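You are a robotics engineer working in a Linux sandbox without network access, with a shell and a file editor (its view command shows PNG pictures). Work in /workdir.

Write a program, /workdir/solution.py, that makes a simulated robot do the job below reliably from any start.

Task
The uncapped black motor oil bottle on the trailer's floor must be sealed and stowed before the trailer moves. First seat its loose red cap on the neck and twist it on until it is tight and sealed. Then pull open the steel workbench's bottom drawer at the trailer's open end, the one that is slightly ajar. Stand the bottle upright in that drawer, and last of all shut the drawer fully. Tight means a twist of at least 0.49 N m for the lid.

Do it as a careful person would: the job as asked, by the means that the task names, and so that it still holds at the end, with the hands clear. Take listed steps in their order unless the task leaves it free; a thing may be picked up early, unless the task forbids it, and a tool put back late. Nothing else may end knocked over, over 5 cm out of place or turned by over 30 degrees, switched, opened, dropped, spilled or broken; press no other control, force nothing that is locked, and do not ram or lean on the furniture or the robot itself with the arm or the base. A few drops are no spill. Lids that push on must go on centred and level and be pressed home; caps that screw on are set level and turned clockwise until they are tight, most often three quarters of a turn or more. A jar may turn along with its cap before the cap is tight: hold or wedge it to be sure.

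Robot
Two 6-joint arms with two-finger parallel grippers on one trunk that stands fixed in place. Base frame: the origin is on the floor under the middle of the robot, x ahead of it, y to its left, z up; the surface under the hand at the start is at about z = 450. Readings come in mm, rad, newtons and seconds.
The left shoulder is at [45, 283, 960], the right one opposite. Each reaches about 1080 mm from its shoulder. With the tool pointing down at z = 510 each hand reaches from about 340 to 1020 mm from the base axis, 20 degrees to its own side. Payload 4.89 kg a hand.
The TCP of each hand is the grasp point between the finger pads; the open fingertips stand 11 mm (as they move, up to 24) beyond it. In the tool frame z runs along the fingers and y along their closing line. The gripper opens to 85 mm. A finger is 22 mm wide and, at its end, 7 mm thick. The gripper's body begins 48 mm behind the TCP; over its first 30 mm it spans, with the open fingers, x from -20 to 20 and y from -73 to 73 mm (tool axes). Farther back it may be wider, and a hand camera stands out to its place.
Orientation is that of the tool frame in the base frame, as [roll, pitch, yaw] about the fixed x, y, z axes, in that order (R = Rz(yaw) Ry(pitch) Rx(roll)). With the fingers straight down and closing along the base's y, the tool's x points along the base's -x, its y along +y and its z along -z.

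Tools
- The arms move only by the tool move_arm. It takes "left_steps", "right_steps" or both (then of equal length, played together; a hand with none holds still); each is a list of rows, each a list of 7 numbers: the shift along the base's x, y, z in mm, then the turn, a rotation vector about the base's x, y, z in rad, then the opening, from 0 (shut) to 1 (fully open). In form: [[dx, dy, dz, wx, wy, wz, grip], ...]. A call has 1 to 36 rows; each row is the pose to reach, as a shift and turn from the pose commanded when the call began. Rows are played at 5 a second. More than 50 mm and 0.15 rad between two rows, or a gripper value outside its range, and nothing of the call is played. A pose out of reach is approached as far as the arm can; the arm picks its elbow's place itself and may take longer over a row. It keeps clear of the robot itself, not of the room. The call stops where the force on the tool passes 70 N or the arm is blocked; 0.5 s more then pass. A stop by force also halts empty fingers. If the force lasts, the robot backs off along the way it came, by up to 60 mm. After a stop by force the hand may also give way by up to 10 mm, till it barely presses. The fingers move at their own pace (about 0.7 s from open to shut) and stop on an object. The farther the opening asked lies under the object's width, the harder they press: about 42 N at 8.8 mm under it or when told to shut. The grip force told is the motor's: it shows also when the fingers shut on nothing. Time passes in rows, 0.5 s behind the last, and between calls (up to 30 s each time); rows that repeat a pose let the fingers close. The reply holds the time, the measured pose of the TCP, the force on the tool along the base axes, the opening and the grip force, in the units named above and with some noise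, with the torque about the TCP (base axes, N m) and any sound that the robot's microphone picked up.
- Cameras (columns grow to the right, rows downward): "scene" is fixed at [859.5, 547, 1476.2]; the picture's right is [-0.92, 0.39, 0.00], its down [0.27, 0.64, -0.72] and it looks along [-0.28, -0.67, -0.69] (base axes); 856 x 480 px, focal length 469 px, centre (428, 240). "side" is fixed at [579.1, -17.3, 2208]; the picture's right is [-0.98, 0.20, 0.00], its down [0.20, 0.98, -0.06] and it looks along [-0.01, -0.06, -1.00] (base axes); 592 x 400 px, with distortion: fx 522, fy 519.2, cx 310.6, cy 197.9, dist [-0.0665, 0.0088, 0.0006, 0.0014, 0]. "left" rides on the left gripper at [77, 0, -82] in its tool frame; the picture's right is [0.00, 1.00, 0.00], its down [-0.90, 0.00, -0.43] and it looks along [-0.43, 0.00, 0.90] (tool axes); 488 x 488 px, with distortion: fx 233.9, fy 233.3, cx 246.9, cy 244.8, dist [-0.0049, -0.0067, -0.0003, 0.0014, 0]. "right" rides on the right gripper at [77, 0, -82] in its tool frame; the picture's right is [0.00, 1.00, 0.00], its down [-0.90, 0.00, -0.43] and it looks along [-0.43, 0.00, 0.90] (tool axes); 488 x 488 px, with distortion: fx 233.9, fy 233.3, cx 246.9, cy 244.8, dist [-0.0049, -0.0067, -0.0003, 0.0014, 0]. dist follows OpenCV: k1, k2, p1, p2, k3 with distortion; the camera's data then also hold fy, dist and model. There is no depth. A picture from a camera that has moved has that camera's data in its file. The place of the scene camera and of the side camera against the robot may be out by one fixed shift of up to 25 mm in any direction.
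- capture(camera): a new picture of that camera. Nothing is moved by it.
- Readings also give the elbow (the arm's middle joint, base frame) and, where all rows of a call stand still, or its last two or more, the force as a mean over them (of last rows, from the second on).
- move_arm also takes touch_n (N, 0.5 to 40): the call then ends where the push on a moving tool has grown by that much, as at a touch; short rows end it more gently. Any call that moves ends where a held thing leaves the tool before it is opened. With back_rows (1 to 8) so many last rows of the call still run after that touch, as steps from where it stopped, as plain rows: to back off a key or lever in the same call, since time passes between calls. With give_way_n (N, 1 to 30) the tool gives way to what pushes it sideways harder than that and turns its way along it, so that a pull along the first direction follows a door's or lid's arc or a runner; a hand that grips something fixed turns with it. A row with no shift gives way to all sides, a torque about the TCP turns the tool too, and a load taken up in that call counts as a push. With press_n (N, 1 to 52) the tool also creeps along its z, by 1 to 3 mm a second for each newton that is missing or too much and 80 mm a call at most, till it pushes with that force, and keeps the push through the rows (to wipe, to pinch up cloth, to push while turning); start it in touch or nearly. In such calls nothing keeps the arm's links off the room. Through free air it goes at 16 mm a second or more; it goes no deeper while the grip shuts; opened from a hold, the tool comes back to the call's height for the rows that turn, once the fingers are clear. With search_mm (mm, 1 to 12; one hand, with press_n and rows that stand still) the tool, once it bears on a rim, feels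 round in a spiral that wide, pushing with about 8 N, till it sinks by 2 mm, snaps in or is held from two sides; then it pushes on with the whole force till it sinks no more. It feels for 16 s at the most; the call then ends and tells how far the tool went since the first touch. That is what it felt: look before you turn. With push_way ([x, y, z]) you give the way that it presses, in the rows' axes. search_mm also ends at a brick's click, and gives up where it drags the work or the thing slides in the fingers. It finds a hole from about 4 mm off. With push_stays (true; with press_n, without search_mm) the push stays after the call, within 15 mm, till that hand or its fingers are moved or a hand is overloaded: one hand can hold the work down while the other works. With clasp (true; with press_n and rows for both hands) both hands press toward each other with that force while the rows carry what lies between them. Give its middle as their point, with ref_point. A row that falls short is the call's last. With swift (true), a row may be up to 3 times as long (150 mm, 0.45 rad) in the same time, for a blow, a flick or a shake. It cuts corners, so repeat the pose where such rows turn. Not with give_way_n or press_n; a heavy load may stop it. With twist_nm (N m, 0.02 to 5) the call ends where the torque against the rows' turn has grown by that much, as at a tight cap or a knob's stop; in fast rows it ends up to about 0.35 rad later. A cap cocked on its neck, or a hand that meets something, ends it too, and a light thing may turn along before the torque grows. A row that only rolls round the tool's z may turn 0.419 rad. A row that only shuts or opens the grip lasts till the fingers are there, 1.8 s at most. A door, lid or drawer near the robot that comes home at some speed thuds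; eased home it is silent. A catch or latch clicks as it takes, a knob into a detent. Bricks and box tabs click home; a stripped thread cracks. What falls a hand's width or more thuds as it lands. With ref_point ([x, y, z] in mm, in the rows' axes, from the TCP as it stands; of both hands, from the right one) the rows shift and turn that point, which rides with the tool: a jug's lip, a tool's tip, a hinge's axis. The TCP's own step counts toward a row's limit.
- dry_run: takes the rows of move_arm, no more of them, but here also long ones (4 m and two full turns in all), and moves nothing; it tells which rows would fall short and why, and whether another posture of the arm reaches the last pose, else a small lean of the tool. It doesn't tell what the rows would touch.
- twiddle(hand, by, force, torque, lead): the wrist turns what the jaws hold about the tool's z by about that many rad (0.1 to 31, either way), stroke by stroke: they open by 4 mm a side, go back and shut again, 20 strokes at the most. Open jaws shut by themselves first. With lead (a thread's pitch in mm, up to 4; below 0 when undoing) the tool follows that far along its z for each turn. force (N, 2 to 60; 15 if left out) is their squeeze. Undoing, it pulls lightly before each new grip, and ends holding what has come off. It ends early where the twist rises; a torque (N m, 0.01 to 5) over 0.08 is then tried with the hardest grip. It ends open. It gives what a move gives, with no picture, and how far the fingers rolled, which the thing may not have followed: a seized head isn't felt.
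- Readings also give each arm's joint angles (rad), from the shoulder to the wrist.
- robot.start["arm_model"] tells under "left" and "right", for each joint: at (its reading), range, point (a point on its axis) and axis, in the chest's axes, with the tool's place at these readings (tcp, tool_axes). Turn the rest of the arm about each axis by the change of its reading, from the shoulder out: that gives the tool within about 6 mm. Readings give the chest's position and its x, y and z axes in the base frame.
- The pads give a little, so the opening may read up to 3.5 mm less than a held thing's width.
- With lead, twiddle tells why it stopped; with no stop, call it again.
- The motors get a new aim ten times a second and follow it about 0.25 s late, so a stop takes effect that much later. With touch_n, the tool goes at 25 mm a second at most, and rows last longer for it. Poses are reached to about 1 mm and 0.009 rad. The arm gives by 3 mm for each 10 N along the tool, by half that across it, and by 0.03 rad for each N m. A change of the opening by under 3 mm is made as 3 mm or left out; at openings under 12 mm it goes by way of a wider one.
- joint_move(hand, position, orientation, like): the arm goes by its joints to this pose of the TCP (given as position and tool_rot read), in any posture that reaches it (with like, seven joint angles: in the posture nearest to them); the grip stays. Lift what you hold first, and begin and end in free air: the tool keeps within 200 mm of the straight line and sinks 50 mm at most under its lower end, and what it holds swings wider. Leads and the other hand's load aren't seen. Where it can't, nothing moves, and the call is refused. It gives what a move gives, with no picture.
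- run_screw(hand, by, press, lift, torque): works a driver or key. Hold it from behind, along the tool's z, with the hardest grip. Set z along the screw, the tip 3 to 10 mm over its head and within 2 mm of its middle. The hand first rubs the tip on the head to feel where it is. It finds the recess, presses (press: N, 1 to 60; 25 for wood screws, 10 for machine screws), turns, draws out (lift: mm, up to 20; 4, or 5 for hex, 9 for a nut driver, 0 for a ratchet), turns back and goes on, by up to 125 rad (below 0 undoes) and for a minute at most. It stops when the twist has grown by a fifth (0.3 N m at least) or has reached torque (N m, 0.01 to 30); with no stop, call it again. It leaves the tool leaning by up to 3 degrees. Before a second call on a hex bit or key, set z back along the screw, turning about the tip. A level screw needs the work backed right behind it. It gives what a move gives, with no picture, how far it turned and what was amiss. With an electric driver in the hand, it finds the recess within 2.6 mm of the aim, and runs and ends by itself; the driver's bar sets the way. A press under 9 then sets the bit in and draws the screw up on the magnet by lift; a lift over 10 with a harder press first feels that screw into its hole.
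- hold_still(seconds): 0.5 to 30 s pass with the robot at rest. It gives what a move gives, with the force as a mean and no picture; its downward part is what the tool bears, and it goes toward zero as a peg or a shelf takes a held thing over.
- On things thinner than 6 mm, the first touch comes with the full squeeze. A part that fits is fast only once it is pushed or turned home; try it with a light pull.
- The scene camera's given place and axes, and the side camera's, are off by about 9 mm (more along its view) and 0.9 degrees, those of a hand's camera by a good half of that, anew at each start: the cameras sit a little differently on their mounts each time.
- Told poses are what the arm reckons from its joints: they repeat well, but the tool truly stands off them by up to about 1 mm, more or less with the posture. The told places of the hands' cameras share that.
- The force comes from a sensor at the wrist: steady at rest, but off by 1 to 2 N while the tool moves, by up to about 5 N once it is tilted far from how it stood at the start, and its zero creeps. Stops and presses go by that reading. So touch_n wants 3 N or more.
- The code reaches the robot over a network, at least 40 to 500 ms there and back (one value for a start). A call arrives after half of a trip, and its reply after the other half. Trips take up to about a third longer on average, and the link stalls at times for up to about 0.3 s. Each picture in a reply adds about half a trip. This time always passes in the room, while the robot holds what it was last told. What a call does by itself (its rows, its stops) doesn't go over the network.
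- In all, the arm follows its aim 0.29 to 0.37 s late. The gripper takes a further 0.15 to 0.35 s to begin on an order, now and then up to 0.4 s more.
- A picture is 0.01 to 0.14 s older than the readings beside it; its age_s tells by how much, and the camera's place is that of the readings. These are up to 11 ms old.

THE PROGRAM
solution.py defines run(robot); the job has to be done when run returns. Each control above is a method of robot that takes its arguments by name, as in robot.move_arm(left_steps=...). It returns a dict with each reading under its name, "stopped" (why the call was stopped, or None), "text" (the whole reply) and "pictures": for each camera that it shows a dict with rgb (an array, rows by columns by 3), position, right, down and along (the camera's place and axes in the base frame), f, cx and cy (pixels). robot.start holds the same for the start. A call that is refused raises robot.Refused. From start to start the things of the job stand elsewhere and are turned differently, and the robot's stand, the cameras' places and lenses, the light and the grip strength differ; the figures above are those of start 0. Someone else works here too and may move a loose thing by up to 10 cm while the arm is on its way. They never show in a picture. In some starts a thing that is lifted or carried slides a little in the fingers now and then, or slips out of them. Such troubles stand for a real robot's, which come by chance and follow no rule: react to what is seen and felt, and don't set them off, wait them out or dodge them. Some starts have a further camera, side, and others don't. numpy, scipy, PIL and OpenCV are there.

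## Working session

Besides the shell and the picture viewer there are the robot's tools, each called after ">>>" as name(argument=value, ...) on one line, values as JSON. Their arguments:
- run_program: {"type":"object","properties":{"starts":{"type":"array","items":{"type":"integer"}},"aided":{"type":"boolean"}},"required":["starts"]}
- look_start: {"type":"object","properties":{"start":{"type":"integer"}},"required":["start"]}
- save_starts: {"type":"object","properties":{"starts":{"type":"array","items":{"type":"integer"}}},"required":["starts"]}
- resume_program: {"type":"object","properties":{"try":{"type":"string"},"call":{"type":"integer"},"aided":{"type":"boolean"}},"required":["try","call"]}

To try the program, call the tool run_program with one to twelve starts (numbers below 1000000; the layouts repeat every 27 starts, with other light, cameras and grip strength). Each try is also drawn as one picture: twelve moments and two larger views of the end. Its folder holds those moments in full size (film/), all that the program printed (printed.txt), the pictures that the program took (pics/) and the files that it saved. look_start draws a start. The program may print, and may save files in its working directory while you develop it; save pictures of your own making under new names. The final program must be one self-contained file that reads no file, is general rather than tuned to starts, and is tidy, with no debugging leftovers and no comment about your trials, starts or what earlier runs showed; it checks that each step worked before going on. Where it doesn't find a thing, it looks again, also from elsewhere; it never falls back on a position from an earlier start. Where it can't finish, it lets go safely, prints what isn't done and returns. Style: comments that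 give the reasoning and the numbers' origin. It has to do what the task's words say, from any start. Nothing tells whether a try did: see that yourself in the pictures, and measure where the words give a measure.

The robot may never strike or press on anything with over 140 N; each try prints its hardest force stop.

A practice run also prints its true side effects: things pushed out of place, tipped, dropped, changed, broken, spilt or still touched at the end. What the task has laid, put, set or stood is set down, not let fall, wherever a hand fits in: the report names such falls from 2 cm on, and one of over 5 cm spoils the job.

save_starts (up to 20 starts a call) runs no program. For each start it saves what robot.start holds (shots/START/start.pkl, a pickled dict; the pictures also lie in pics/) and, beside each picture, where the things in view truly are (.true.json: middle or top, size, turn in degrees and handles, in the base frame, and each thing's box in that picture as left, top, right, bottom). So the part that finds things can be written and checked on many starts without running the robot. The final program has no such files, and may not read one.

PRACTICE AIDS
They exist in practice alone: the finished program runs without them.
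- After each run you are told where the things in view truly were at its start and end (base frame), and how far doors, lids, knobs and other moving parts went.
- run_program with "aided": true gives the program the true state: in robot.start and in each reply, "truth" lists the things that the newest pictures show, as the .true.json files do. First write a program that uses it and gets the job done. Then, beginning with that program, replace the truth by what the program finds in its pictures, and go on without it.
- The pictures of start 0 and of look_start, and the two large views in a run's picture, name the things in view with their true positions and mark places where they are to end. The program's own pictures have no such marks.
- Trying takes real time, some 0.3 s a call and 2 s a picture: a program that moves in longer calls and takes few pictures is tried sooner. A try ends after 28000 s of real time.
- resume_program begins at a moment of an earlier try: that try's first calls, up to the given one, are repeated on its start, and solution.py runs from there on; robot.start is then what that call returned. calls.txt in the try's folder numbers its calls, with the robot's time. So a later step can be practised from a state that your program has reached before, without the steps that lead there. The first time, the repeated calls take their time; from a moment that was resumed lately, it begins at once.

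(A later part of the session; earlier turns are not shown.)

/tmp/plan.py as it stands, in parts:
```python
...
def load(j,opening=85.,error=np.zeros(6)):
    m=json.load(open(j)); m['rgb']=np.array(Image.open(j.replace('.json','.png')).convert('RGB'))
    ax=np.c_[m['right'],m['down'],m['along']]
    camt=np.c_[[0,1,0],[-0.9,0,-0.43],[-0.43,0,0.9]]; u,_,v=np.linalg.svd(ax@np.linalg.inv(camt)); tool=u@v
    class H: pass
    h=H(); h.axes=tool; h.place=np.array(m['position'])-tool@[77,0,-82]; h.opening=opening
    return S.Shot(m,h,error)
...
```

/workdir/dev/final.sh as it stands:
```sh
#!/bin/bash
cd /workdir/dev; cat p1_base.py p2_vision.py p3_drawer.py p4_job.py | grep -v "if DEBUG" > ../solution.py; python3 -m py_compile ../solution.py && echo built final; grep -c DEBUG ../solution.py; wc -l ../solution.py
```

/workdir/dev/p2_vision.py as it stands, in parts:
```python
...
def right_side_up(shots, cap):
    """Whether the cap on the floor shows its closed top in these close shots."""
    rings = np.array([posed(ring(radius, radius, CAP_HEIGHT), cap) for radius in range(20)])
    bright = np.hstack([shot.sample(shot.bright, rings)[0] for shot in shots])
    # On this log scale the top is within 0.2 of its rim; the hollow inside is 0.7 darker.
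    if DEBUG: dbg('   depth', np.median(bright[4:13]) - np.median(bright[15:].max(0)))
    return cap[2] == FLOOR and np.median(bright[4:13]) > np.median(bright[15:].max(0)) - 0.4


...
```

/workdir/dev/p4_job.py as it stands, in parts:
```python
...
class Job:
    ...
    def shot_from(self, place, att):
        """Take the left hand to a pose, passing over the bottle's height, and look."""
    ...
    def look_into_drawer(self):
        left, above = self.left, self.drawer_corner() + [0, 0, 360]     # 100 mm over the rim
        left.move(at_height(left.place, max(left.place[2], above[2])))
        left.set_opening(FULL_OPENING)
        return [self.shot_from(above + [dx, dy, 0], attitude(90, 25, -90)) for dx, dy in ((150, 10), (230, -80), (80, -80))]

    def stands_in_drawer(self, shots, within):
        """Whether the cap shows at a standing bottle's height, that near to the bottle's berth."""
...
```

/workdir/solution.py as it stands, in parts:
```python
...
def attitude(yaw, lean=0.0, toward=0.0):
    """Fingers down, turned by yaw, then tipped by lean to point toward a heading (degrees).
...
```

```bash
cd /workdir/dev; ./final.sh; cd ..; python3 -m pyflakes solution.py 2>&1 | head; awk 'length>120{print FILENAME": "FNR": "length}' solution.py; grep -n -i "dbg\|debug\|trial\|start [0-9]\|pickle\|open(" solution.py; python3 - <<'E'
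import re
s=open('/workdir/solution.py').read()
print('triple blank', [s[:m.start()].count('\n')+1 for m in re.finditer(r'\n\n\n\n',s)])
names=re.findall(r'^\s*def (\w+)',s,re.M)+[n for l in re.findall(r'^([A-Z_, ]+) = ',s,re.M) for n in l.replace(' ','').split(',')]
print('unused',[n for n in names if len(re.findall(r'\b'+n+r'\b',s))<2])
E
sed -n '/^# -* the job/,/^class Job/p' solution.py
```

```text
built final
0
1237 ../solution.py
python3.13: No module named pyflakes
solution.py: 1053: 124
440:                     for turn in np.radians(np.arange(0, 180, 30))), key=lambda trial: trial[1])
493:            for _, rough in sorted(tried, key=lambda trial: -trial[0])[:3]:
triple blank []
unused []
# --------------------------------------------------------------------------------- the job

HOVER = FLOOR + BOTTLE_HEIGHT + 55     # the fingertips, or a cap in them, clear the bottle by 25 mm
CAP_GRIP = 29.0                        # TCP over the cap's lower rim: fingertips 5 mm off the floor

# Outside the trailer: clear of the workbench, its strap, the drawer's path and the left arm.
RIGHT_PARK = np.array([290.0, -215.0, 1100.0])
RIGHT_ENTRY = np.array([400.0, -150.0, 900.0])

# Where both hands reach the bottle, the right one from its own side along HOLD_HEADING without
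# its wrist meeting the workbench, and where the open drawer doesn't. They span more than twice
# CAP_ROOM, so one of them is clear of the cap wherever that lies.
WORK_SPOTS = [np.array([x, y, FLOOR]) for x, y in ((590, 75), (740, 110), (520, 75), (880, 110))]
HOLD_HEADING = 45.0
CAP_ROOM = 170.0      # the camera swings 105 mm round the cap; the bottle takes 60 more

# Where a fallen bottle is stood up: the wrist then swings from just within its reach to just
# short of the robot's chest.
RAISING_SPOT = np.array([660.0, 120.0])

# Where a tumbled cap is turned: the leaning hand stays clear of the work spots and the plywood.
TURNING_SPOT = np.array([540.0, 260.0, FLOOR + CAP_RADIUS])

# Views of the floor from all sides, which the mounting error needs; and a second round.
LOOKOUTS = [[((620, 100, 950), attitude(0)), ((560, 130, 850), attitude(100, 10, 280)),
             ((480, 120, 830), attitude(0, 30, 180)), ((600, 80, 850), attitude(-100, 10, 80)),
             ((620, 60, 860), attitude(-150, 15, 30))],
            [((750, 200, 950), attitude(0)), ((700, -50, 930), attitude(90)),
             ((480, 0, 930), attitude(0, 15, 180)), ((560, 220, 900), attitude(-90))]]

HANDLE_GRIP = attitude(0, 75, -90)     # fingers over and under the bar, the wrist a little high
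CARRY = attitude(110, 25, -70)         # upright, the hand would not reach over the drawer's rim


def wrapped(degrees):
    """The same direction of a line, between -90 and 90 degrees."""
    return (degrees + 90) % 180 - 90


def wall_lean(place):
    """Degrees by which the left hand points toward the plywood there, to keep its wrist off it.

    The wrist, 240 mm over the TCP, sticks out 190 mm to the left; the line keeps it 30 mm clear.
    """
    return float(np.degrees(np.arcsin(np.clip((place[1] - 285 - 0.15 * (place[0] - 500)) / 240, 0, 0.6))))


def across(bottle):
    """The left hand's attitude over the bottle: turned with it, or leaning clear of the plywood."""
    lean = wall_lean(bottle)
    return attitude(-90, lean, 90) if lean else attitude(wrapped(np.degrees(bottle[3])))


def pads_on(point, att):
    """The TCP's place that puts a point 10 mm from the fingertips; higher if their corners dip."""
    fingers = pointing(att)
    return point - (TIP - 10) * fingers + [0, 0, 11 * np.hypot(*fingers[:2])]


def cap_is_clear(cap, bottle, margin=0.0):
    """Whether the upright left hand can turn over the cap while the right one holds the bottle."""
    right_arm = bottle[:3] - 450 * heading(HOLD_HEADING)
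    return apart_from_line(cap, bottle, right_arm) > CAP_ROOM + margin and not wall_lean(cap[:2] + [0, margin])


class Job:
```

```bash
cd /workdir/dev; sed -i 's/key=lambda trial: trial\[1\]/key=lambda found: found[1]/; s/key=lambda trial: -trial\[0\]/key=lambda guess: -guess[0]/' p2_vision.py
python3 - <<'E'
s=open('p4_job.py').read()
old='''        return [self.shot_from(above + [dx, dy, 0], attitude(90, 25, -90)) for dx, dy in ((150, 10), (230, -80), (80, -80))]
'''
new='''        return [self.shot_from(above + [dx, dy, 0], attitude(90, 25, -90))
                for dx, dy in ((150, 10), (230, -80), (80, -80))]
'''
assert old in s; open('p4_job.py','w').write(s.replace(old,new))
E
./final.sh; awk 'length>120{print FNR": "length}' ../solution.py; cat ../runs/02[5-9]*/log.txt ../runs/03*/log.txt | grep "depth" | awk '{printf "%.2f\n",$3}' | sort -n | tr '\n' ' '; md5sum ../solution.py
```

```text
built final
0
1238 ../solution.py
-0.69 -0.67 -0.65 -0.63 -0.63 -0.62 -0.62 -0.57 -0.56 -0.55 -0.55 -0.52 -0.51 -0.18 -0.17 -0.17 -0.16 -0.16 -0.16 -0.15 -0.14 -0.13 -0.13 -0.13 -0.13 -0.13 -0.13 -0.13 -0.13 -0.13 -0.12 -0.12 -0.12 -0.12 -0.12 -0.12 -0.12 -0.12 -0.12 -0.11 -0.11 -0.11 -0.11 -0.11 -0.11 -0.11 -0.11 -0.11 -0.10 -0.10 -0.10 -0.10 -0.10 -0.10 -0.10 -0.09 -0.09 -0.09 -0.08 -0.08 -0.08 -0.07 -0.03 0.00 0.03 0.06 50f5a29acaf672c50f2f12a274ae75b5  ../solution.py
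```

```bash
cd /workdir/dev; sed -i 's/the hollow inside is 0.7 darker\./the hollow inside is 0.5 darker or more./; s/np.median(bright\[15:\].max(0)) - 0.4$/np.median(bright[15:].max(0)) - 0.35/' p2_vision.py; ./final.sh; sed -n '/^def right_side_up/,/^def spot_bottle/p' ../solution.py; md5sum ../solution.py; cp ../solution.py solution_v2.py
```

```text
built final
0
1238 ../solution.py
def right_side_up(shots, cap):
    """Whether the cap on the floor shows its closed top in these close shots."""
    rings = np.array([posed(ring(radius, radius, CAP_HEIGHT), cap) for radius in range(20)])
    bright = np.hstack([shot.sample(shot.bright, rings)[0] for shot in shots])
    # On this log scale the top is within 0.2 of its rim; the hollow inside is 0.5 darker or more.
    return cap[2] == FLOOR and np.median(bright[4:13]) > np.median(bright[15:].max(0)) - 0.35


def spot_lying(shots):
    """The pose of the sealed bottle that lies on its side, or None: its outline is tried all round the cap."""
    best = None, 0.4
    for parts in LYING_BOTTLES:
        cap = red_patch(shots, FLOOR + parts[0][:, 2].max())
        for way in range(0, 360, 10) if cap is not None else ():
            rough = [*(cap - HALF_LENGTH * heading(way)), np.radians(way)]
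            pose, support = fit(shots, parts, rough, "black", (0, 1, 3), (12, 6, 3, 2), least=0.4)
            if support > best[1] and apart(posed(np.array([HALF_LENGTH, 0, 0]), pose), cap) < 20:
                best = pose, support
    return best[0]


def spot_bottle(shots):
540d51da4af8a6406b8a13ef6ea0ab00  ../solution.py
```

>>> run_program(starts=[125,126,127,128,129,130,131,132,133,134,135,136])

```text
start 125: the program ran to its end; ended at 355 s after 184 calls; force stops 0; side effects: none; picture: runs/033_start125/film.png
truly, at the start (base frame, mm): motor oil bottle middle [615.0, 74.0, 561.0], turned -170.0 degrees; steel workbench near bottom drawer middle [713.0, -532.0, 696.0], slid to 40.0 (shut 0.0, open 320.0); steel workbench near bottom drawer inside top [713.0, -595.0, 610.0], turned -180.0 degrees; tie-down strap middle [375.0, -479.0, 975.0]
truly, at the end (base frame, mm): steel workbench near bottom drawer middle [713.0, -572.0, 696.0], slid to 0.0 (shut 0.0, open 320.0); tie-down strap middle [375.0, -479.0, 975.0]
truly, parts that move: steel workbench near bottom drawer slides from 0 (shut) to 320 (open) mm: 40 at the start, -0 to 319.8 on the way, 0 at the end; steel workbench near fourth drawer slides from 0 (shut) to 320 (open) mm: 0 at the start, 0 to 0 on the way, 0 at the end; steel workbench near third drawer slides from 0 (shut) to 320 (open) mm: 0 at the start, 0 to 0 on the way, 0 at the end; steel workbench near second drawer slides from 0 (shut) to 320 (open) mm: 0 at the start, 0 to 0 on the way, 0 at the end; steel workbench near top drawer slides from 0 (shut) to 320 (open) mm: 0 at the start, 0 to 0 on the way, 0 at the end
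The cap is tight: 0.69 N m.
The drawer is open: 319 mm.
The bottle stands in the drawer.
The drawer is shut: flush within 1.2 mm.
The job is done.

start 126: the program ran to its end; ended at 348 s after 178 calls; force stops 0; side effects: none; picture: runs/033_start126/film.png
truly, at the start (base frame, mm): motor oil bottle middle [490.0, -3.0, 561.0], turned -134.0 degrees; steel workbench near bottom drawer middle [713.0, -532.0, 696.0], slid to 40.0 (shut 0.0, open 320.0); tie-down strap middle [375.0, -479.0, 975.0]
truly, at the end (base frame, mm): steel workbench near bottom drawer middle [713.0, -572.0, 696.0], slid to 0.0 (shut 0.0, open 320.0); tie-down strap middle [375.0, -479.0, 975.0]
truly, parts that move: steel workbench near bottom drawer slides from 0 (shut) to 320 (open) mm: 40 at the start, -0 to 319.8 on the way, 0 at the end; steel workbench near fourth drawer slides from 0 (shut) to 320 (open) mm: 0 at the start, 0 to 0 on the way, 0 at the end; steel workbench near third drawer slides from 0 (shut) to 320 (open) mm: 0 at the start, 0 to 0 on the way, 0 at the end; steel workbench near second drawer slides from 0 (shut) to 320 (open) mm: 0 at the start, 0 to 0 on the way, 0 at the end; steel workbench near top drawer slides from 0 (shut) to 320 (open) mm: 0 at the start, 0 to 0 on the way, 0 at the end
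The cap is tight: 0.73 N m.
The drawer is open: 320 mm.
The bottle stands in the drawer.
The drawer is shut: flush within 1.0 mm.
The job is done.

start 127: the program ran to its end; ended at 474 s after 266 calls; force stops 0; side effects: none; picture: runs/033_start127/film.png
truly, at the start (base frame, mm): motor oil bottle middle [683.0, -29.0, 561.0], turned -17.0 degrees; steel workbench near bottom drawer middle [713.0, -532.0, 696.0], slid to 40.0 (shut 0.0, open 320.0); tie-down strap middle [375.0, -479.0, 975.0]; steel workbench near third drawer middle [713.0, -588.0, 1039.0], slid to 0.0 (shut 0.0, open 320.0); steel workbench near fourth drawer middle [713.0, -586.0, 1148.0], slid to 0.0 (shut 0.0, open 320.0); steel workbench near second drawer middle [713.0, -581.0, 907.0], slid to 0.0 (shut 0.0, open 320.0); power cord middle [296.0, -574.0, 716.0]; steel workbench near top drawer middle [713.0, -588.0, 1258.0], slid to 0.0 (shut 0.0, open 320.0)
truly, at the end (base frame, mm): steel workbench near bottom drawer middle [713.0, -572.0, 696.0], slid to 0.0 (shut 0.0, open 320.0); tie-down strap middle [375.0, -479.0, 975.0]
truly, parts that move: steel workbench near bottom drawer slides from 0 (shut) to 320 (open) mm: 40 at the start, -0 to 319.8 on the way, 0 at the end; steel workbench near third drawer slides from 0 (shut) to 320 (open) mm: 0 at the start, 0 to 0 on the way, 0 at the end; steel workbench near fourth drawer slides from 0 (shut) to 320 (open) mm: 0 at the start, 0 to 0 on the way, 0 at the end; steel workbench near second drawer slides from 0 (shut) to 320 (open) mm: 0 at the start, 0 to 0 on the way, 0 at the end; steel workbench near top drawer slides from 0 (shut) to 320 (open) mm: 0 at the start, 0 to 0 on the way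, 0 at the end
Trouble: the cap does not lie properly in the fingers.
The cap is tight: 0.69 N m.
The drawer is open: 320 mm.
The bottle stands in the drawer.
The drawer is shut: flush within 0.7 mm.
The job is done.

start 128: the program ran to its end; ended at 323 s after 176 calls; force stops 0; side effects: none; picture: runs/033_start128/film.png
truly, at the start (base frame, mm): motor oil bottle middle [381.0, -46.0, 561.0], turned 94.0 degrees; steel workbench near bottom drawer middle [713.0, -532.0, 696.0], slid to 40.0 (shut 0.0, open 320.0); steel workbench near bottom drawer inside top [713.0, -595.0, 610.0], turned -180.0 degrees; tie-down strap middle [375.0, -479.0, 975.0]
truly, at the end (base frame, mm): steel workbench near bottom drawer middle [713.0, -572.0, 696.0], slid to 0.0 (shut 0.0, open 320.0); tie-down strap middle [375.0, -479.0, 975.0]
truly, parts that move: steel workbench near bottom drawer slides from 0 (shut) to 320 (open) mm: 40 at the start, 0 to 319.8 on the way, 0 at the end; steel workbench near fourth drawer slides from 0 (shut) to 320 (open) mm: 0 at the start, 0 to 0 on the way, 0 at the end; steel workbench near third drawer slides from 0 (shut) to 320 (open) mm: 0 at the start, 0 to 0 on the way, 0 at the end; steel workbench near second drawer slides from 0 (shut) to 320 (open) mm: 0 at the start, 0 to 0 on the way, 0 at the end; steel workbench near top drawer slides from 0 (shut) to 320 (open) mm: 0 at the start, 0 to 0 on the way, 0 at the end
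The cap is tight: 0.72 N m.
The drawer is open: 319 mm.
The bottle stands in the drawer.
The drawer is shut: flush within 1.8 mm.
The job is done.

start 129: the program ran to its end; ended at 388 s after 176 calls; force stops 0; side effects: none; picture: runs/033_start129/film.png
truly, at the start (base frame, mm): motor oil bottle middle [570.0, -43.0, 561.0], turned 145.0 degrees; steel workbench near bottom drawer middle [713.0, -532.0, 696.0], slid to 40.0 (shut 0.0, open 320.0); tie-down strap middle [375.0, -479.0, 975.0]; steel workbench near fourth drawer middle [713.0, -586.0, 1148.0], slid to 0.0 (shut 0.0, open 320.0)
truly, at the end (base frame, mm): steel workbench near bottom drawer middle [713.0, -572.0, 696.0], slid to 0.0 (shut 0.0, open 320.0); tie-down strap middle [375.0, -479.0, 975.0]
truly, parts that move: steel workbench near bottom drawer slides from 0 (shut) to 320 (open) mm: 40 at the start, 0 to 319.8 on the way, 0 at the end; steel workbench near fourth drawer slides from 0 (shut) to 320 (open) mm: 0 at the start, 0 to 0 on the way, 0 at the end; steel workbench near third drawer slides from 0 (shut) to 320 (open) mm: 0 at the start, 0 to 0 on the way, 0 at the end; steel workbench near second drawer slides from 0 (shut) to 320 (open) mm: 0 at the start, 0 to 0 on the way, 0 at the end
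The cap is tight: 0.69 N m.
The drawer is open: 319 mm.
The bottle stands in the drawer.
The drawer is shut: flush within 0.9 mm.
The job is done.

start 130: the program ran to its end; ended at 332 s after 178 calls; force stops 0; side effects: none; picture: runs/033_start130/film.png
truly, at the start (base frame, mm): motor oil bottle middle [468.0, -73.0, 561.0], turned 80.0 degrees; steel workbench near bottom drawer middle [713.0, -532.0, 696.0], slid to 40.0 (shut 0.0, open 320.0); steel workbench near bottom drawer inside top [713.0, -595.0, 610.0], turned -180.0 degrees; tie-down strap middle [375.0, -479.0, 975.0]; power cord middle [296.0, -574.0, 716.0]; steel workbench near third drawer middle [713.0, -588.0, 1039.0], slid to 0.0 (shut 0.0, open 320.0)
truly, at the end (base frame, mm): motor oil bottle middle [553.0, -624.0, 721.0], turned 45.0 degrees; steel workbench near bottom drawer middle [713.0, -572.0, 696.0], slid to 0.0 (shut 0.0, open 320.0); tie-down strap middle [375.0, -479.0, 975.0]
truly, parts that move: steel workbench near bottom drawer slides from 0 (shut) to 320 (open) mm: 40 at the start, -0 to 319.8 on the way, 0 at the end; steel workbench near third drawer slides from 0 (shut) to 320 (open) mm: 0 at the start, 0 to 0 on the way, 0 at the end; steel workbench near fourth drawer slides from 0 (shut) to 320 (open) mm: 0 at the start, 0 to 0 on the way, 0 at the end; steel workbench near second drawer slides from 0 (shut) to 320 (open) mm: 0 at the start, 0 to 0 on the way, 0 at the end; steel workbench near top drawer slides from 0 (shut) to 320 (open) mm: 0 at the start, 0 to 0 on the way, 0 at the end
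The cap is tight: 0.70 N m.
The drawer is open: 320 mm.
The bottle stands in the drawer.
The drawer is shut: flush within 0.2 mm.
The job is done.

start 131: the program ran to its end; ended at 371 s after 180 calls; force stops 0; side effects: none; picture: runs/033_start131/film.png
truly, at the start (base frame, mm): motor oil bottle middle [661.0, 26.0, 561.0], turned -103.0 degrees; steel workbench near bottom drawer middle [713.0, -532.0, 696.0], slid to 40.0 (shut 0.0, open 320.0); tie-down strap middle [375.0, -479.0, 975.0]
truly, at the end (base frame, mm): steel workbench near bottom drawer middle [713.0, -572.0, 696.0], slid to 0.0 (shut 0.0, open 320.0); tie-down strap middle [375.0, -479.0, 975.0]
truly, parts that move: steel workbench near bottom drawer slides from 0 (shut) to 320 (open) mm: 40 at the start, 0 to 319.8 on the way, 0 at the end; steel workbench near fourth drawer slides from 0 (shut) to 320 (open) mm: 0 at the start, 0 to 0 on the way, 0 at the end; steel workbench near third drawer slides from 0 (shut) to 320 (open) mm: 0 at the start, 0 to 0 on the way, 0 at the end; steel workbench near second drawer slides from 0 (shut) to 320 (open) mm: 0 at the start, 0 to 0 on the way, 0 at the end; steel workbench near top drawer slides from 0 (shut) to 320 (open) mm: 0 at the start, 0 to 0 on the way, 0 at the end
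The cap is tight: 0.69 N m.
The drawer is open: 319 mm.
The bottle stands in the drawer.
The drawer is shut: flush within 1.3 mm.
The job is done.

start 132: the program ran to its end; ended at 313 s after 177 calls; force stops 0; side effects: none; picture: runs/033_start132/film.png
truly, at the start (base frame, mm): motor oil bottle middle [515.0, 125.0, 561.0], turned -83.0 degrees; steel workbench near bottom drawer middle [713.0, -532.0, 696.0], slid to 40.0 (shut 0.0, open 320.0); tie-down strap middle [375.0, -479.0, 975.0]
truly, at the end (base frame, mm): steel workbench near bottom drawer middle [713.0, -572.0, 696.0], slid to 0.0 (shut 0.0, open 320.0); tie-down strap middle [375.0, -479.0, 975.0]
truly, parts that move: steel workbench near bottom drawer slides from 0 (shut) to 320 (open) mm: 40 at the start, 0 to 319.8 on the way, 0 at the end; steel workbench near fourth drawer slides from 0 (shut) to 320 (open) mm: 0 at the start, 0 to 0 on the way, 0 at the end; steel workbench near third drawer slides from 0 (shut) to 320 (open) mm: 0 at the start, 0 to 0 on the way, 0 at the end; steel workbench near second drawer slides from 0 (shut) to 320 (open) mm: 0 at the start, 0 to 0 on the way, 0 at the end; steel workbench near top drawer slides from 0 (shut) to 320 (open) mm: 0 at the start, 0 to 0 on the way, 0 at the end
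The cap is tight: 0.71 N m.
The drawer is open: 319 mm.
The bottle stands in the drawer.
The drawer is shut: flush within 1.3 mm.
The job is done.

start 133: the program ran to its end; ended at 361 s after 182 calls; force stops 0; side effects: none; picture: runs/033_start133/film.png
truly, at the start (base frame, mm): motor oil bottle middle [650.0, 190.0, 561.0], turned 56.0 degrees; steel workbench near bottom drawer middle [713.0, -532.0, 696.0], slid to 40.0 (shut 0.0, open 320.0); steel workbench near bottom drawer inside top [713.0, -595.0, 610.0], turned -180.0 degrees; tie-down strap middle [375.0, -479.0, 975.0]
truly, at the end (base frame, mm): steel workbench near bottom drawer middle [713.0, -572.0, 696.0], slid to 0.0 (shut 0.0, open 320.0); tie-down strap middle [375.0, -479.0, 975.0]
truly, parts that move: steel workbench near bottom drawer slides from 0 (shut) to 320 (open) mm: 40 at the start, 0 to 319.8 on the way, 0 at the end; steel workbench near fourth drawer slides from 0 (shut) to 320 (open) mm: 0 at the start, 0 to 0 on the way, 0 at the end; steel workbench near third drawer slides from 0 (shut) to 320 (open) mm: 0 at the start, 0 to 0 on the way, 0 at the end; steel workbench near second drawer slides from 0 (shut) to 320 (open) mm: 0 at the start, 0 to 0 on the way, 0 at the end; steel workbench near top drawer slides from 0 (shut) to 320 (open) mm: 0 at the start, 0 to 0 on the way, 0 at the end
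The cap is tight: 0.76 N m.
The drawer is open: 320 mm.
The bottle stands in the drawer.
The drawer is shut: flush within 1.0 mm.
The job is done.

start 134: the program ran to its end; ended at 340 s after 179 calls; force stops 0; side effects: none; picture: runs/033_start134/film.png
truly, at the start (base frame, mm): motor oil bottle middle [703.0, 133.0, 561.0], turned 132.0 degrees; steel workbench near bottom drawer middle [713.0, -532.0, 696.0], slid to 40.0 (shut 0.0, open 320.0); steel workbench near bottom drawer inside top [713.0, -595.0, 610.0], turned -180.0 degrees; tie-down strap middle [375.0, -479.0, 975.0]
truly, at the end (base frame, mm): motor oil bottle middle [554.0, -544.0, 721.0], turned -136.0 degrees; steel workbench near bottom drawer middle [713.0, -572.0, 696.0], slid to 0.0 (shut 0.0, open 320.0); tie-down strap middle [375.0, -479.0, 975.0]
truly, parts that move: steel workbench near bottom drawer slides from 0 (shut) to 320 (open) mm: 40 at the start, -0 to 319.8 on the way, 0 at the end; generator starter handle slides from 0 (shut) to 280 (open) mm: -0 at the start, -0 to -0 on the way, -0 at the end; steel workbench near fourth drawer slides from 0 (shut) to 320 (open) mm: 0 at the start, 0 to 0 on the way, 0 at the end; steel workbench near third drawer slides from 0 (shut) to 320 (open) mm: 0 at the start, 0 to 0 on the way, 0 at the end; steel workbench near second drawer slides from 0 (shut) to 320 (open) mm: 0 at the start, 0 to 0 on the way, 0 at the end; steel workbench near top drawer slides from 0 (shut) to 320 (open) mm: 0 at the start, 0 to 0 on the way, 0 at the end
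The cap is tight: 0.71 N m.
The drawer is open: 319 mm.
The bottle stands in the drawer.
The drawer is shut: flush within 1.4 mm.
The job is done.

start 135: the program ran to its end; ended at 314 s after 176 calls; force stops 0; side effects: none; picture: runs/033_start135/film.png
truly, at the start (base frame, mm): motor oil bottle middle [631.0, 198.0, 561.0], turned -43.0 degrees; steel workbench near bottom drawer middle [713.0, -532.0, 696.0], slid to 40.0 (shut 0.0, open 320.0); steel workbench near bottom drawer inside top [713.0, -595.0, 610.0], turned -180.0 degrees; tie-down strap middle [375.0, -479.0, 975.0]
truly, at the end (base frame, mm): steel workbench near bottom drawer middle [713.0, -572.0, 696.0], slid to 0.0 (shut 0.0, open 320.0); tie-down strap middle [375.0, -479.0, 975.0]
truly, parts that move: steel workbench near bottom drawer slides from 0 (shut) to 320 (open) mm: 40 at the start, 0 to 319.8 on the way, 0 at the end; steel workbench near fourth drawer slides from 0 (shut) to 320 (open) mm: 0 at the start, 0 to 0 on the way, 0 at the end; steel workbench near third drawer slides from 0 (shut) to 320 (open) mm: 0 at the start, 0 to 0 on the way, 0 at the end; steel workbench near second drawer slides from 0 (shut) to 320 (open) mm: 0 at the start, 0 to 0 on the way, 0 at the end; steel workbench near top drawer slides from 0 (shut) to 320 (open) mm: 0 at the start, 0 to 0 on the way, 0 at the end
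The cap is tight: 0.78 N m.
The drawer is open: 319 mm.
The bottle stands in the drawer.
The drawer is shut: flush within 1.9 mm.
The job is done.

start 136: the program ran to its end; ended at 352 s after 202 calls; force stops 0; side effects: none; picture: runs/033_start136/film.png
truly, at the start (base frame, mm): motor oil bottle middle [438.0, 90.0, 561.0], turned 103.0 degrees; steel workbench near bottom drawer middle [713.0, -532.0, 696.0], slid to 40.0 (shut 0.0, open 320.0); steel workbench near bottom drawer inside top [713.0, -595.0, 610.0], turned -180.0 degrees; tie-down strap middle [375.0, -479.0, 975.0]
truly, at the end (base frame, mm): steel workbench near bottom drawer middle [713.0, -572.0, 696.0], slid to 0.0 (shut 0.0, open 320.0); tie-down strap middle [375.0, -479.0, 975.0]
truly, parts that move: steel workbench near bottom drawer slides from 0 (shut) to 320 (open) mm: 40 at the start, 0 to 319.8 on the way, 0 at the end; steel workbench near fourth drawer slides from 0 (shut) to 320 (open) mm: 0 at the start, 0 to 0 on the way, 0 at the end; steel workbench near third drawer slides from 0 (shut) to 320 (open) mm: 0 at the start, 0 to 0 on the way, 0 at the end; steel workbench near second drawer slides from 0 (shut) to 320 (open) mm: 0 at the start, 0 to 0 on the way, 0 at the end
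Trouble: the left hand was stopped in row 33 (left hand): the held thing left the tool; the commanded pose is now the measured one.
The cap is tight: 0.79 N m.
The drawer is open: 319 mm.
The bottle stands in the drawer.
The drawer is shut: flush within 0.4 mm.
The job is done.
```

```bash
cd /workdir; md5sum solution.py dev/solution_v2.py; grep -c -i "debug\|inject\|pickle" solution.py; cat /tmp/indrawer.py; python3 /tmp/indrawer.py 033; cp /tmp/m.png /tmp/indrawer033.png; for s in 127 136; do echo == $s; ls runs/033_start$s; cat runs/033_start$s/printed.txt; done; head -5 runs/033_start136/calls.txt | cut -c1-250
```

```text
540d51da4af8a6406b8a13ef6ea0ab00  solution.py
540d51da4af8a6406b8a13ef6ea0ab00  dev/solution_v2.py
0
import sys,glob,json,numpy as np
from PIL import Image, ImageDraw
ims=[]
for d in sorted(glob.glob(f'/workdir/runs/{sys.argv[1]}_start*')):
    js=sorted(glob.glob(d+'/pics/*_left.json'))
    # the last shot that looks down into the drawer
    pick=None
    for j in js:
        m=json.load(open(j)); 
        if m['position'][1]<0 and m['along'][2]<-0.9 and m['position'][2]>950: pick=j
    im=Image.open(pick.replace('.json','.png')).convert('RGB').resize((366,366))
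    ImageDraw.Draw(im).text((5,5),d.split('/')[-1]+' '+pick[-13:-10],fill=(255,255,0))
    ims.append(im)
W=4;H=(len(ims)+3)//4
M=Image.new('RGB',(366*W,366*H))
for i,im in enumerate(ims): M.paste(im,(366*(i%W),366*(i//W)))
M.save('/tmp/m.png')
== 127
calls.txt
film
film.png
pics
printed.txt
solution.py
Trouble: the cap does not lie properly in the fingers.
The cap is tight: 0.69 N m.
The drawer is open: 320 mm.
The bottle stands in the drawer.
The drawer is shut: flush within 0.7 mm.
The job is done.
== 136
calls.txt
film
film.png
pics
printed.txt
solution.py
Trouble: the left hand was stopped in row 33 (left hand): the held thing left the tool; the commanded pose is now the measured one.
The cap is tight: 0.79 N m.
The drawer is open: 319 mm.
The bottle stands in the drawer.
The drawer is shut: flush within 0.4 mm.
The job is done.
1 1.1 s move_arm
2 2.4 s move_arm
3 4.0 s move_arm
4 4.1 s capture
5 7.6 s move_arm
```

View /tmp/indrawer033.png

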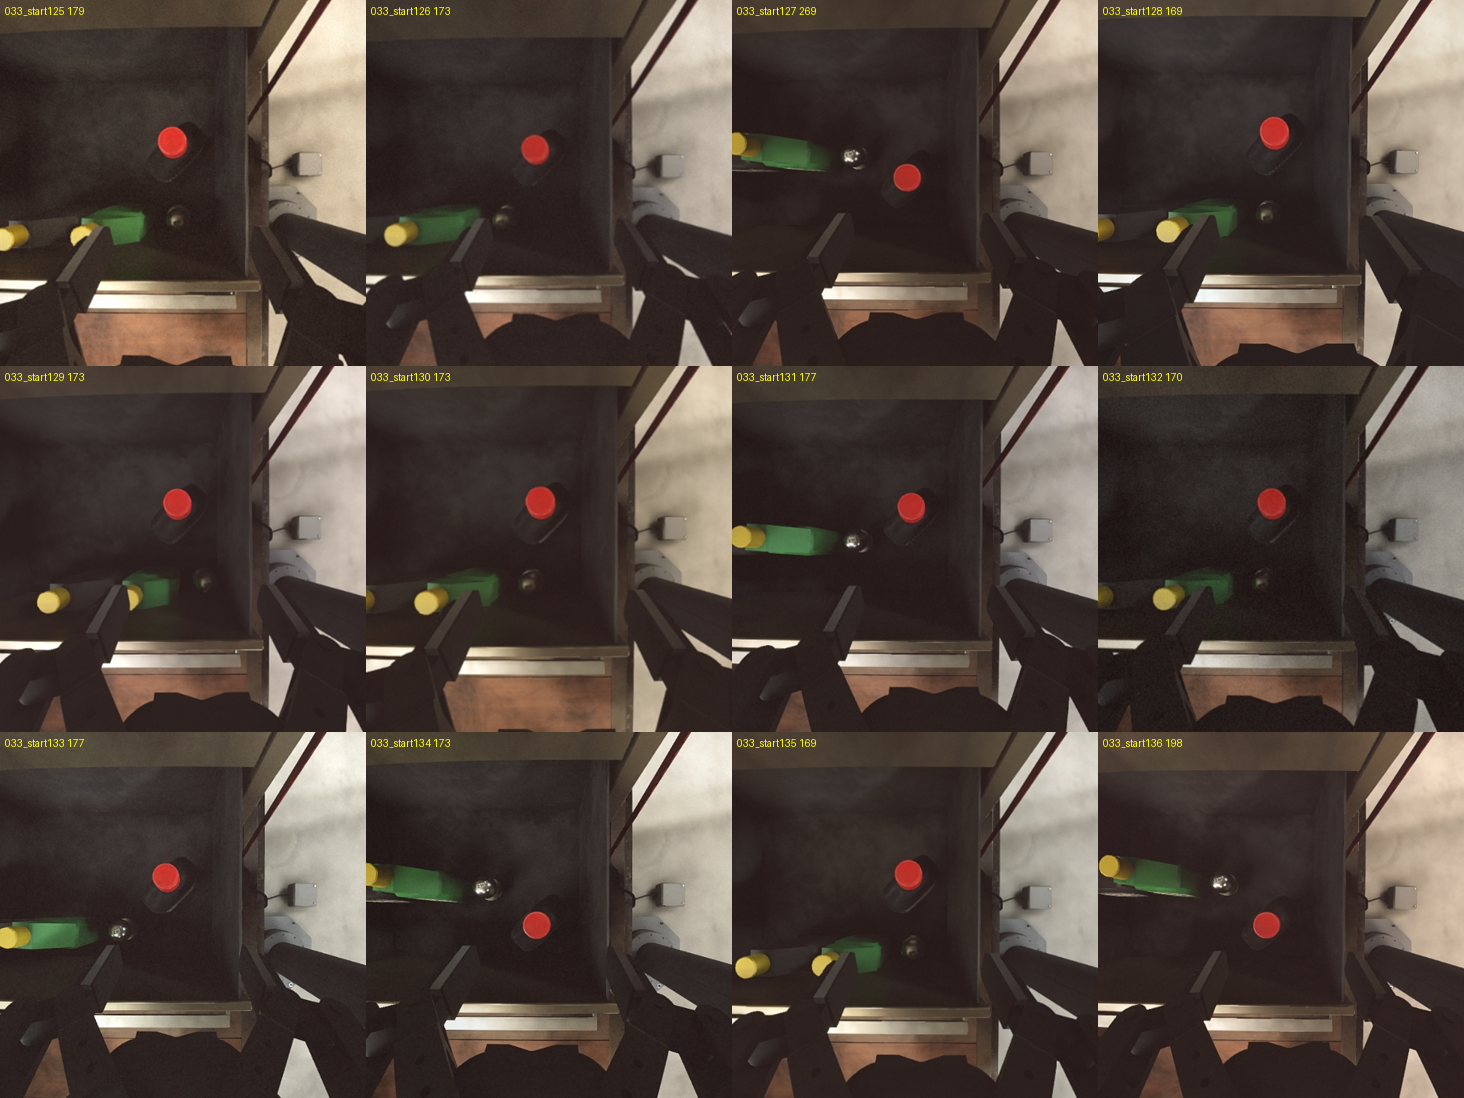

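View /workdir/runs/033_start136/film.png

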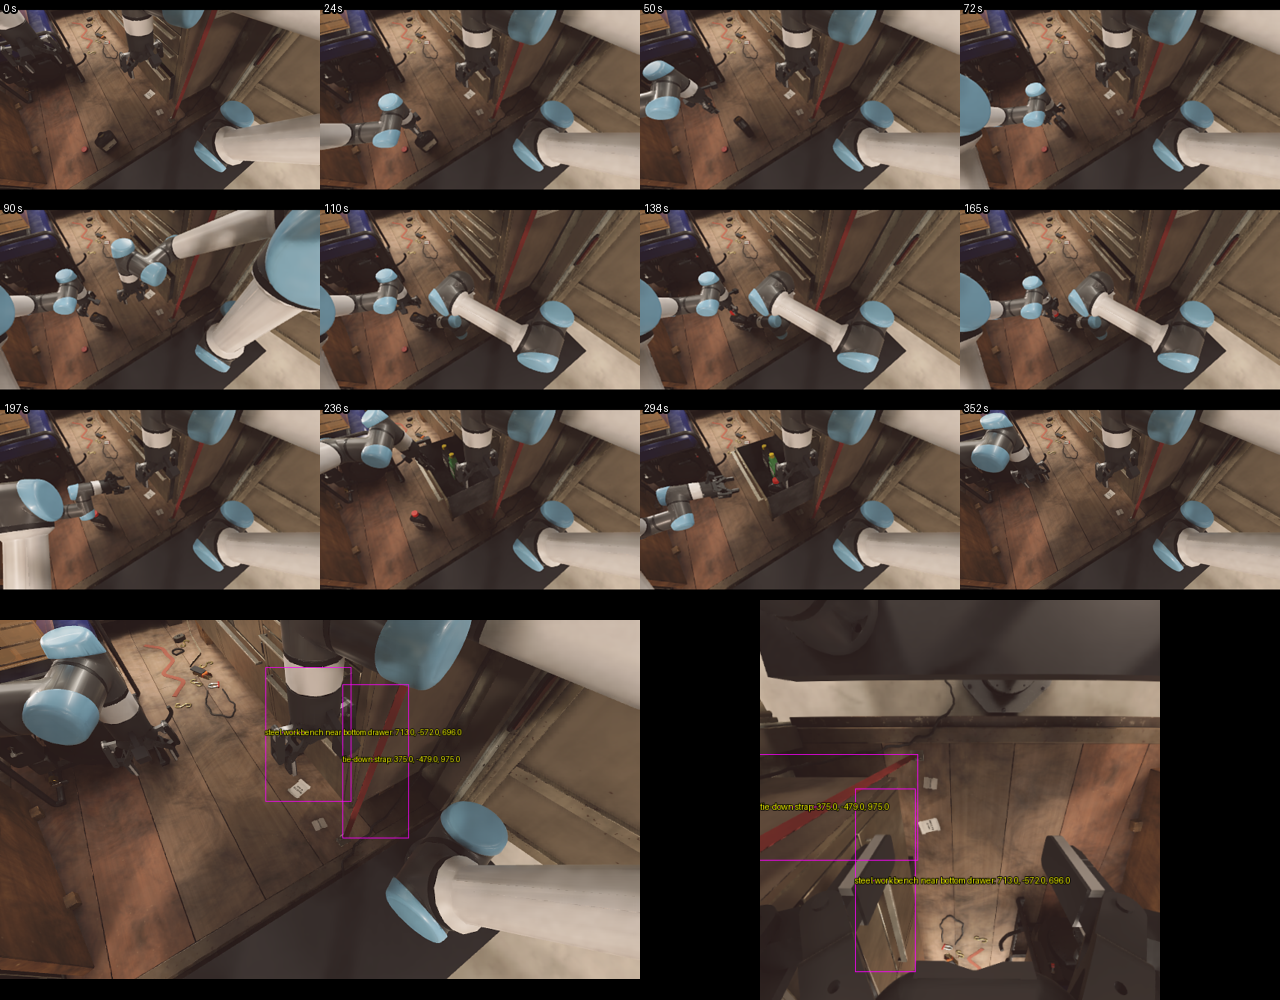

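```bash
cd /workdir; cmp solution.py runs/033_start136/solution.py && echo same; for s in 127 136; do python3 - $s <<'E'
import sys,glob,json
for j in sorted(glob.glob(f'/workdir/runs/033_start{sys.argv[1]}/pics/*_left.json'))[:34]:
    m=json.load(open(j)); print(j[-13:-10],[round(v) for v in m['position']],end='; ')
print()
E
done
```

```text
same
000 [477, 83, 1156]; 004 [543, 100, 1031]; 007 [571, 68, 944]; 009 [454, 120, 939]; 012 [611, 140, 944]; 014 [666, 86, 958]; 017 [609, -8, 809]; 031 [536, 20, 809]; 033 [542, 21, 811]; 047 [535, 19, 809]; 049 [534, 20, 810]; 054 [535, 19, 810]; 058 [534, 19, 810]; 064 [628, 7, 809]; 068 [550, 140, 810]; 070 [498, 327, 810]; 074 [500, 326, 602]; 078 [499, 172, 602]; 087 [499, 173, 561]; 091 [627, 6, 810]; 098 [627, 7, 760]; 120 [543, 100, 1032]; 123 [570, 69, 944]; 125 [453, 119, 939]; 127 [611, 140, 944]; 130 [665, 85, 959]; 133 [534, 18, 810]; 136 [534, 21, 810]; 140 [535, 20, 809]; 143 [534, 21, 809]; 148 [627, 8, 810]; 152 [550, 140, 809]; 154 [500, 327, 810]; 157 [499, 326, 602]; 
000 [475, 100, 1196]; 004 [544, 101, 1031]; 007 [572, 69, 944]; 009 [455, 121, 940]; 012 [611, 141, 943]; 014 [666, 86, 959]; 017 [421, 166, 810]; 030 [544, 100, 1032]; 033 [571, 70, 943]; 035 [454, 120, 940]; 038 [611, 140, 944]; 040 [665, 88, 959]; 044 [476, 50, 809]; 058 [536, 22, 810]; 060 [536, 22, 810]; 065 [535, 21, 810]; 069 [536, 22, 810]; 074 [629, 10, 810]; 078 [552, 142, 810]; 080 [501, 328, 810]; 084 [501, 328, 602]; 088 [501, 174, 602]; 097 [500, 174, 560]; 100 [629, 8, 810]; 105 [628, 8, 768]; 140 [600, -116, 1229]; 142 [600, -116, 1148]; 144 [602, -115, 1068]; 146 [601, -116, 988]; 149 [600, -116, 908]; 166 [610, -154, 1078]; 168 [690, -242, 1078]; 170 [539, -242, 1078]; 173 [602, 40, 854]; 
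```

```bash
cd /workdir/runs/033_start127/pics; python3 - <<'E'
from PIL import Image, ImageDraw
import glob,json
js=[j for j in sorted(glob.glob('*_left.json'))]
ids=['087','091','098']+[j[:3] for j in js if 165<int(j[:3])<200 and json.load(open(j))['position'][2]<815][:3]
M=Image.new('RGB',(488*3,488*2))
for i,k in enumerate(ids):
    im=Image.open(f'{k}_left.png').convert('RGB'); ImageDraw.Draw(im).text((5,5),k,fill=(255,255,0)); M.paste(im,(488*(i%3),488*(i//3)))
M.save('/tmp/m127.png'); print(ids)
E
```

```text
['087', '091', '098', '168', '172', '179']
```

View /tmp/m127.png

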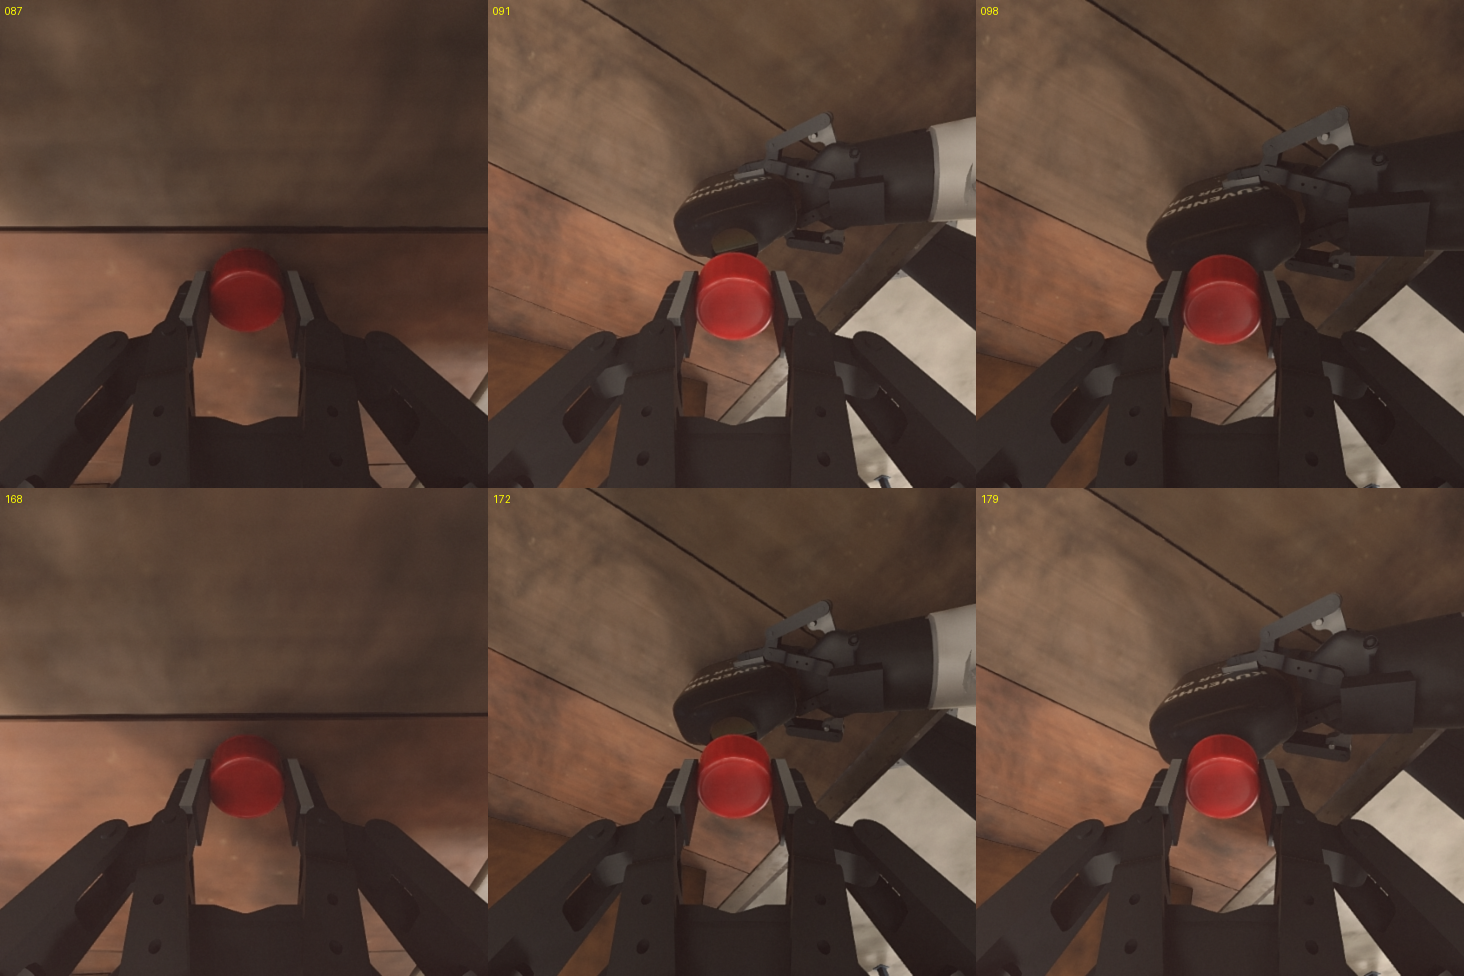

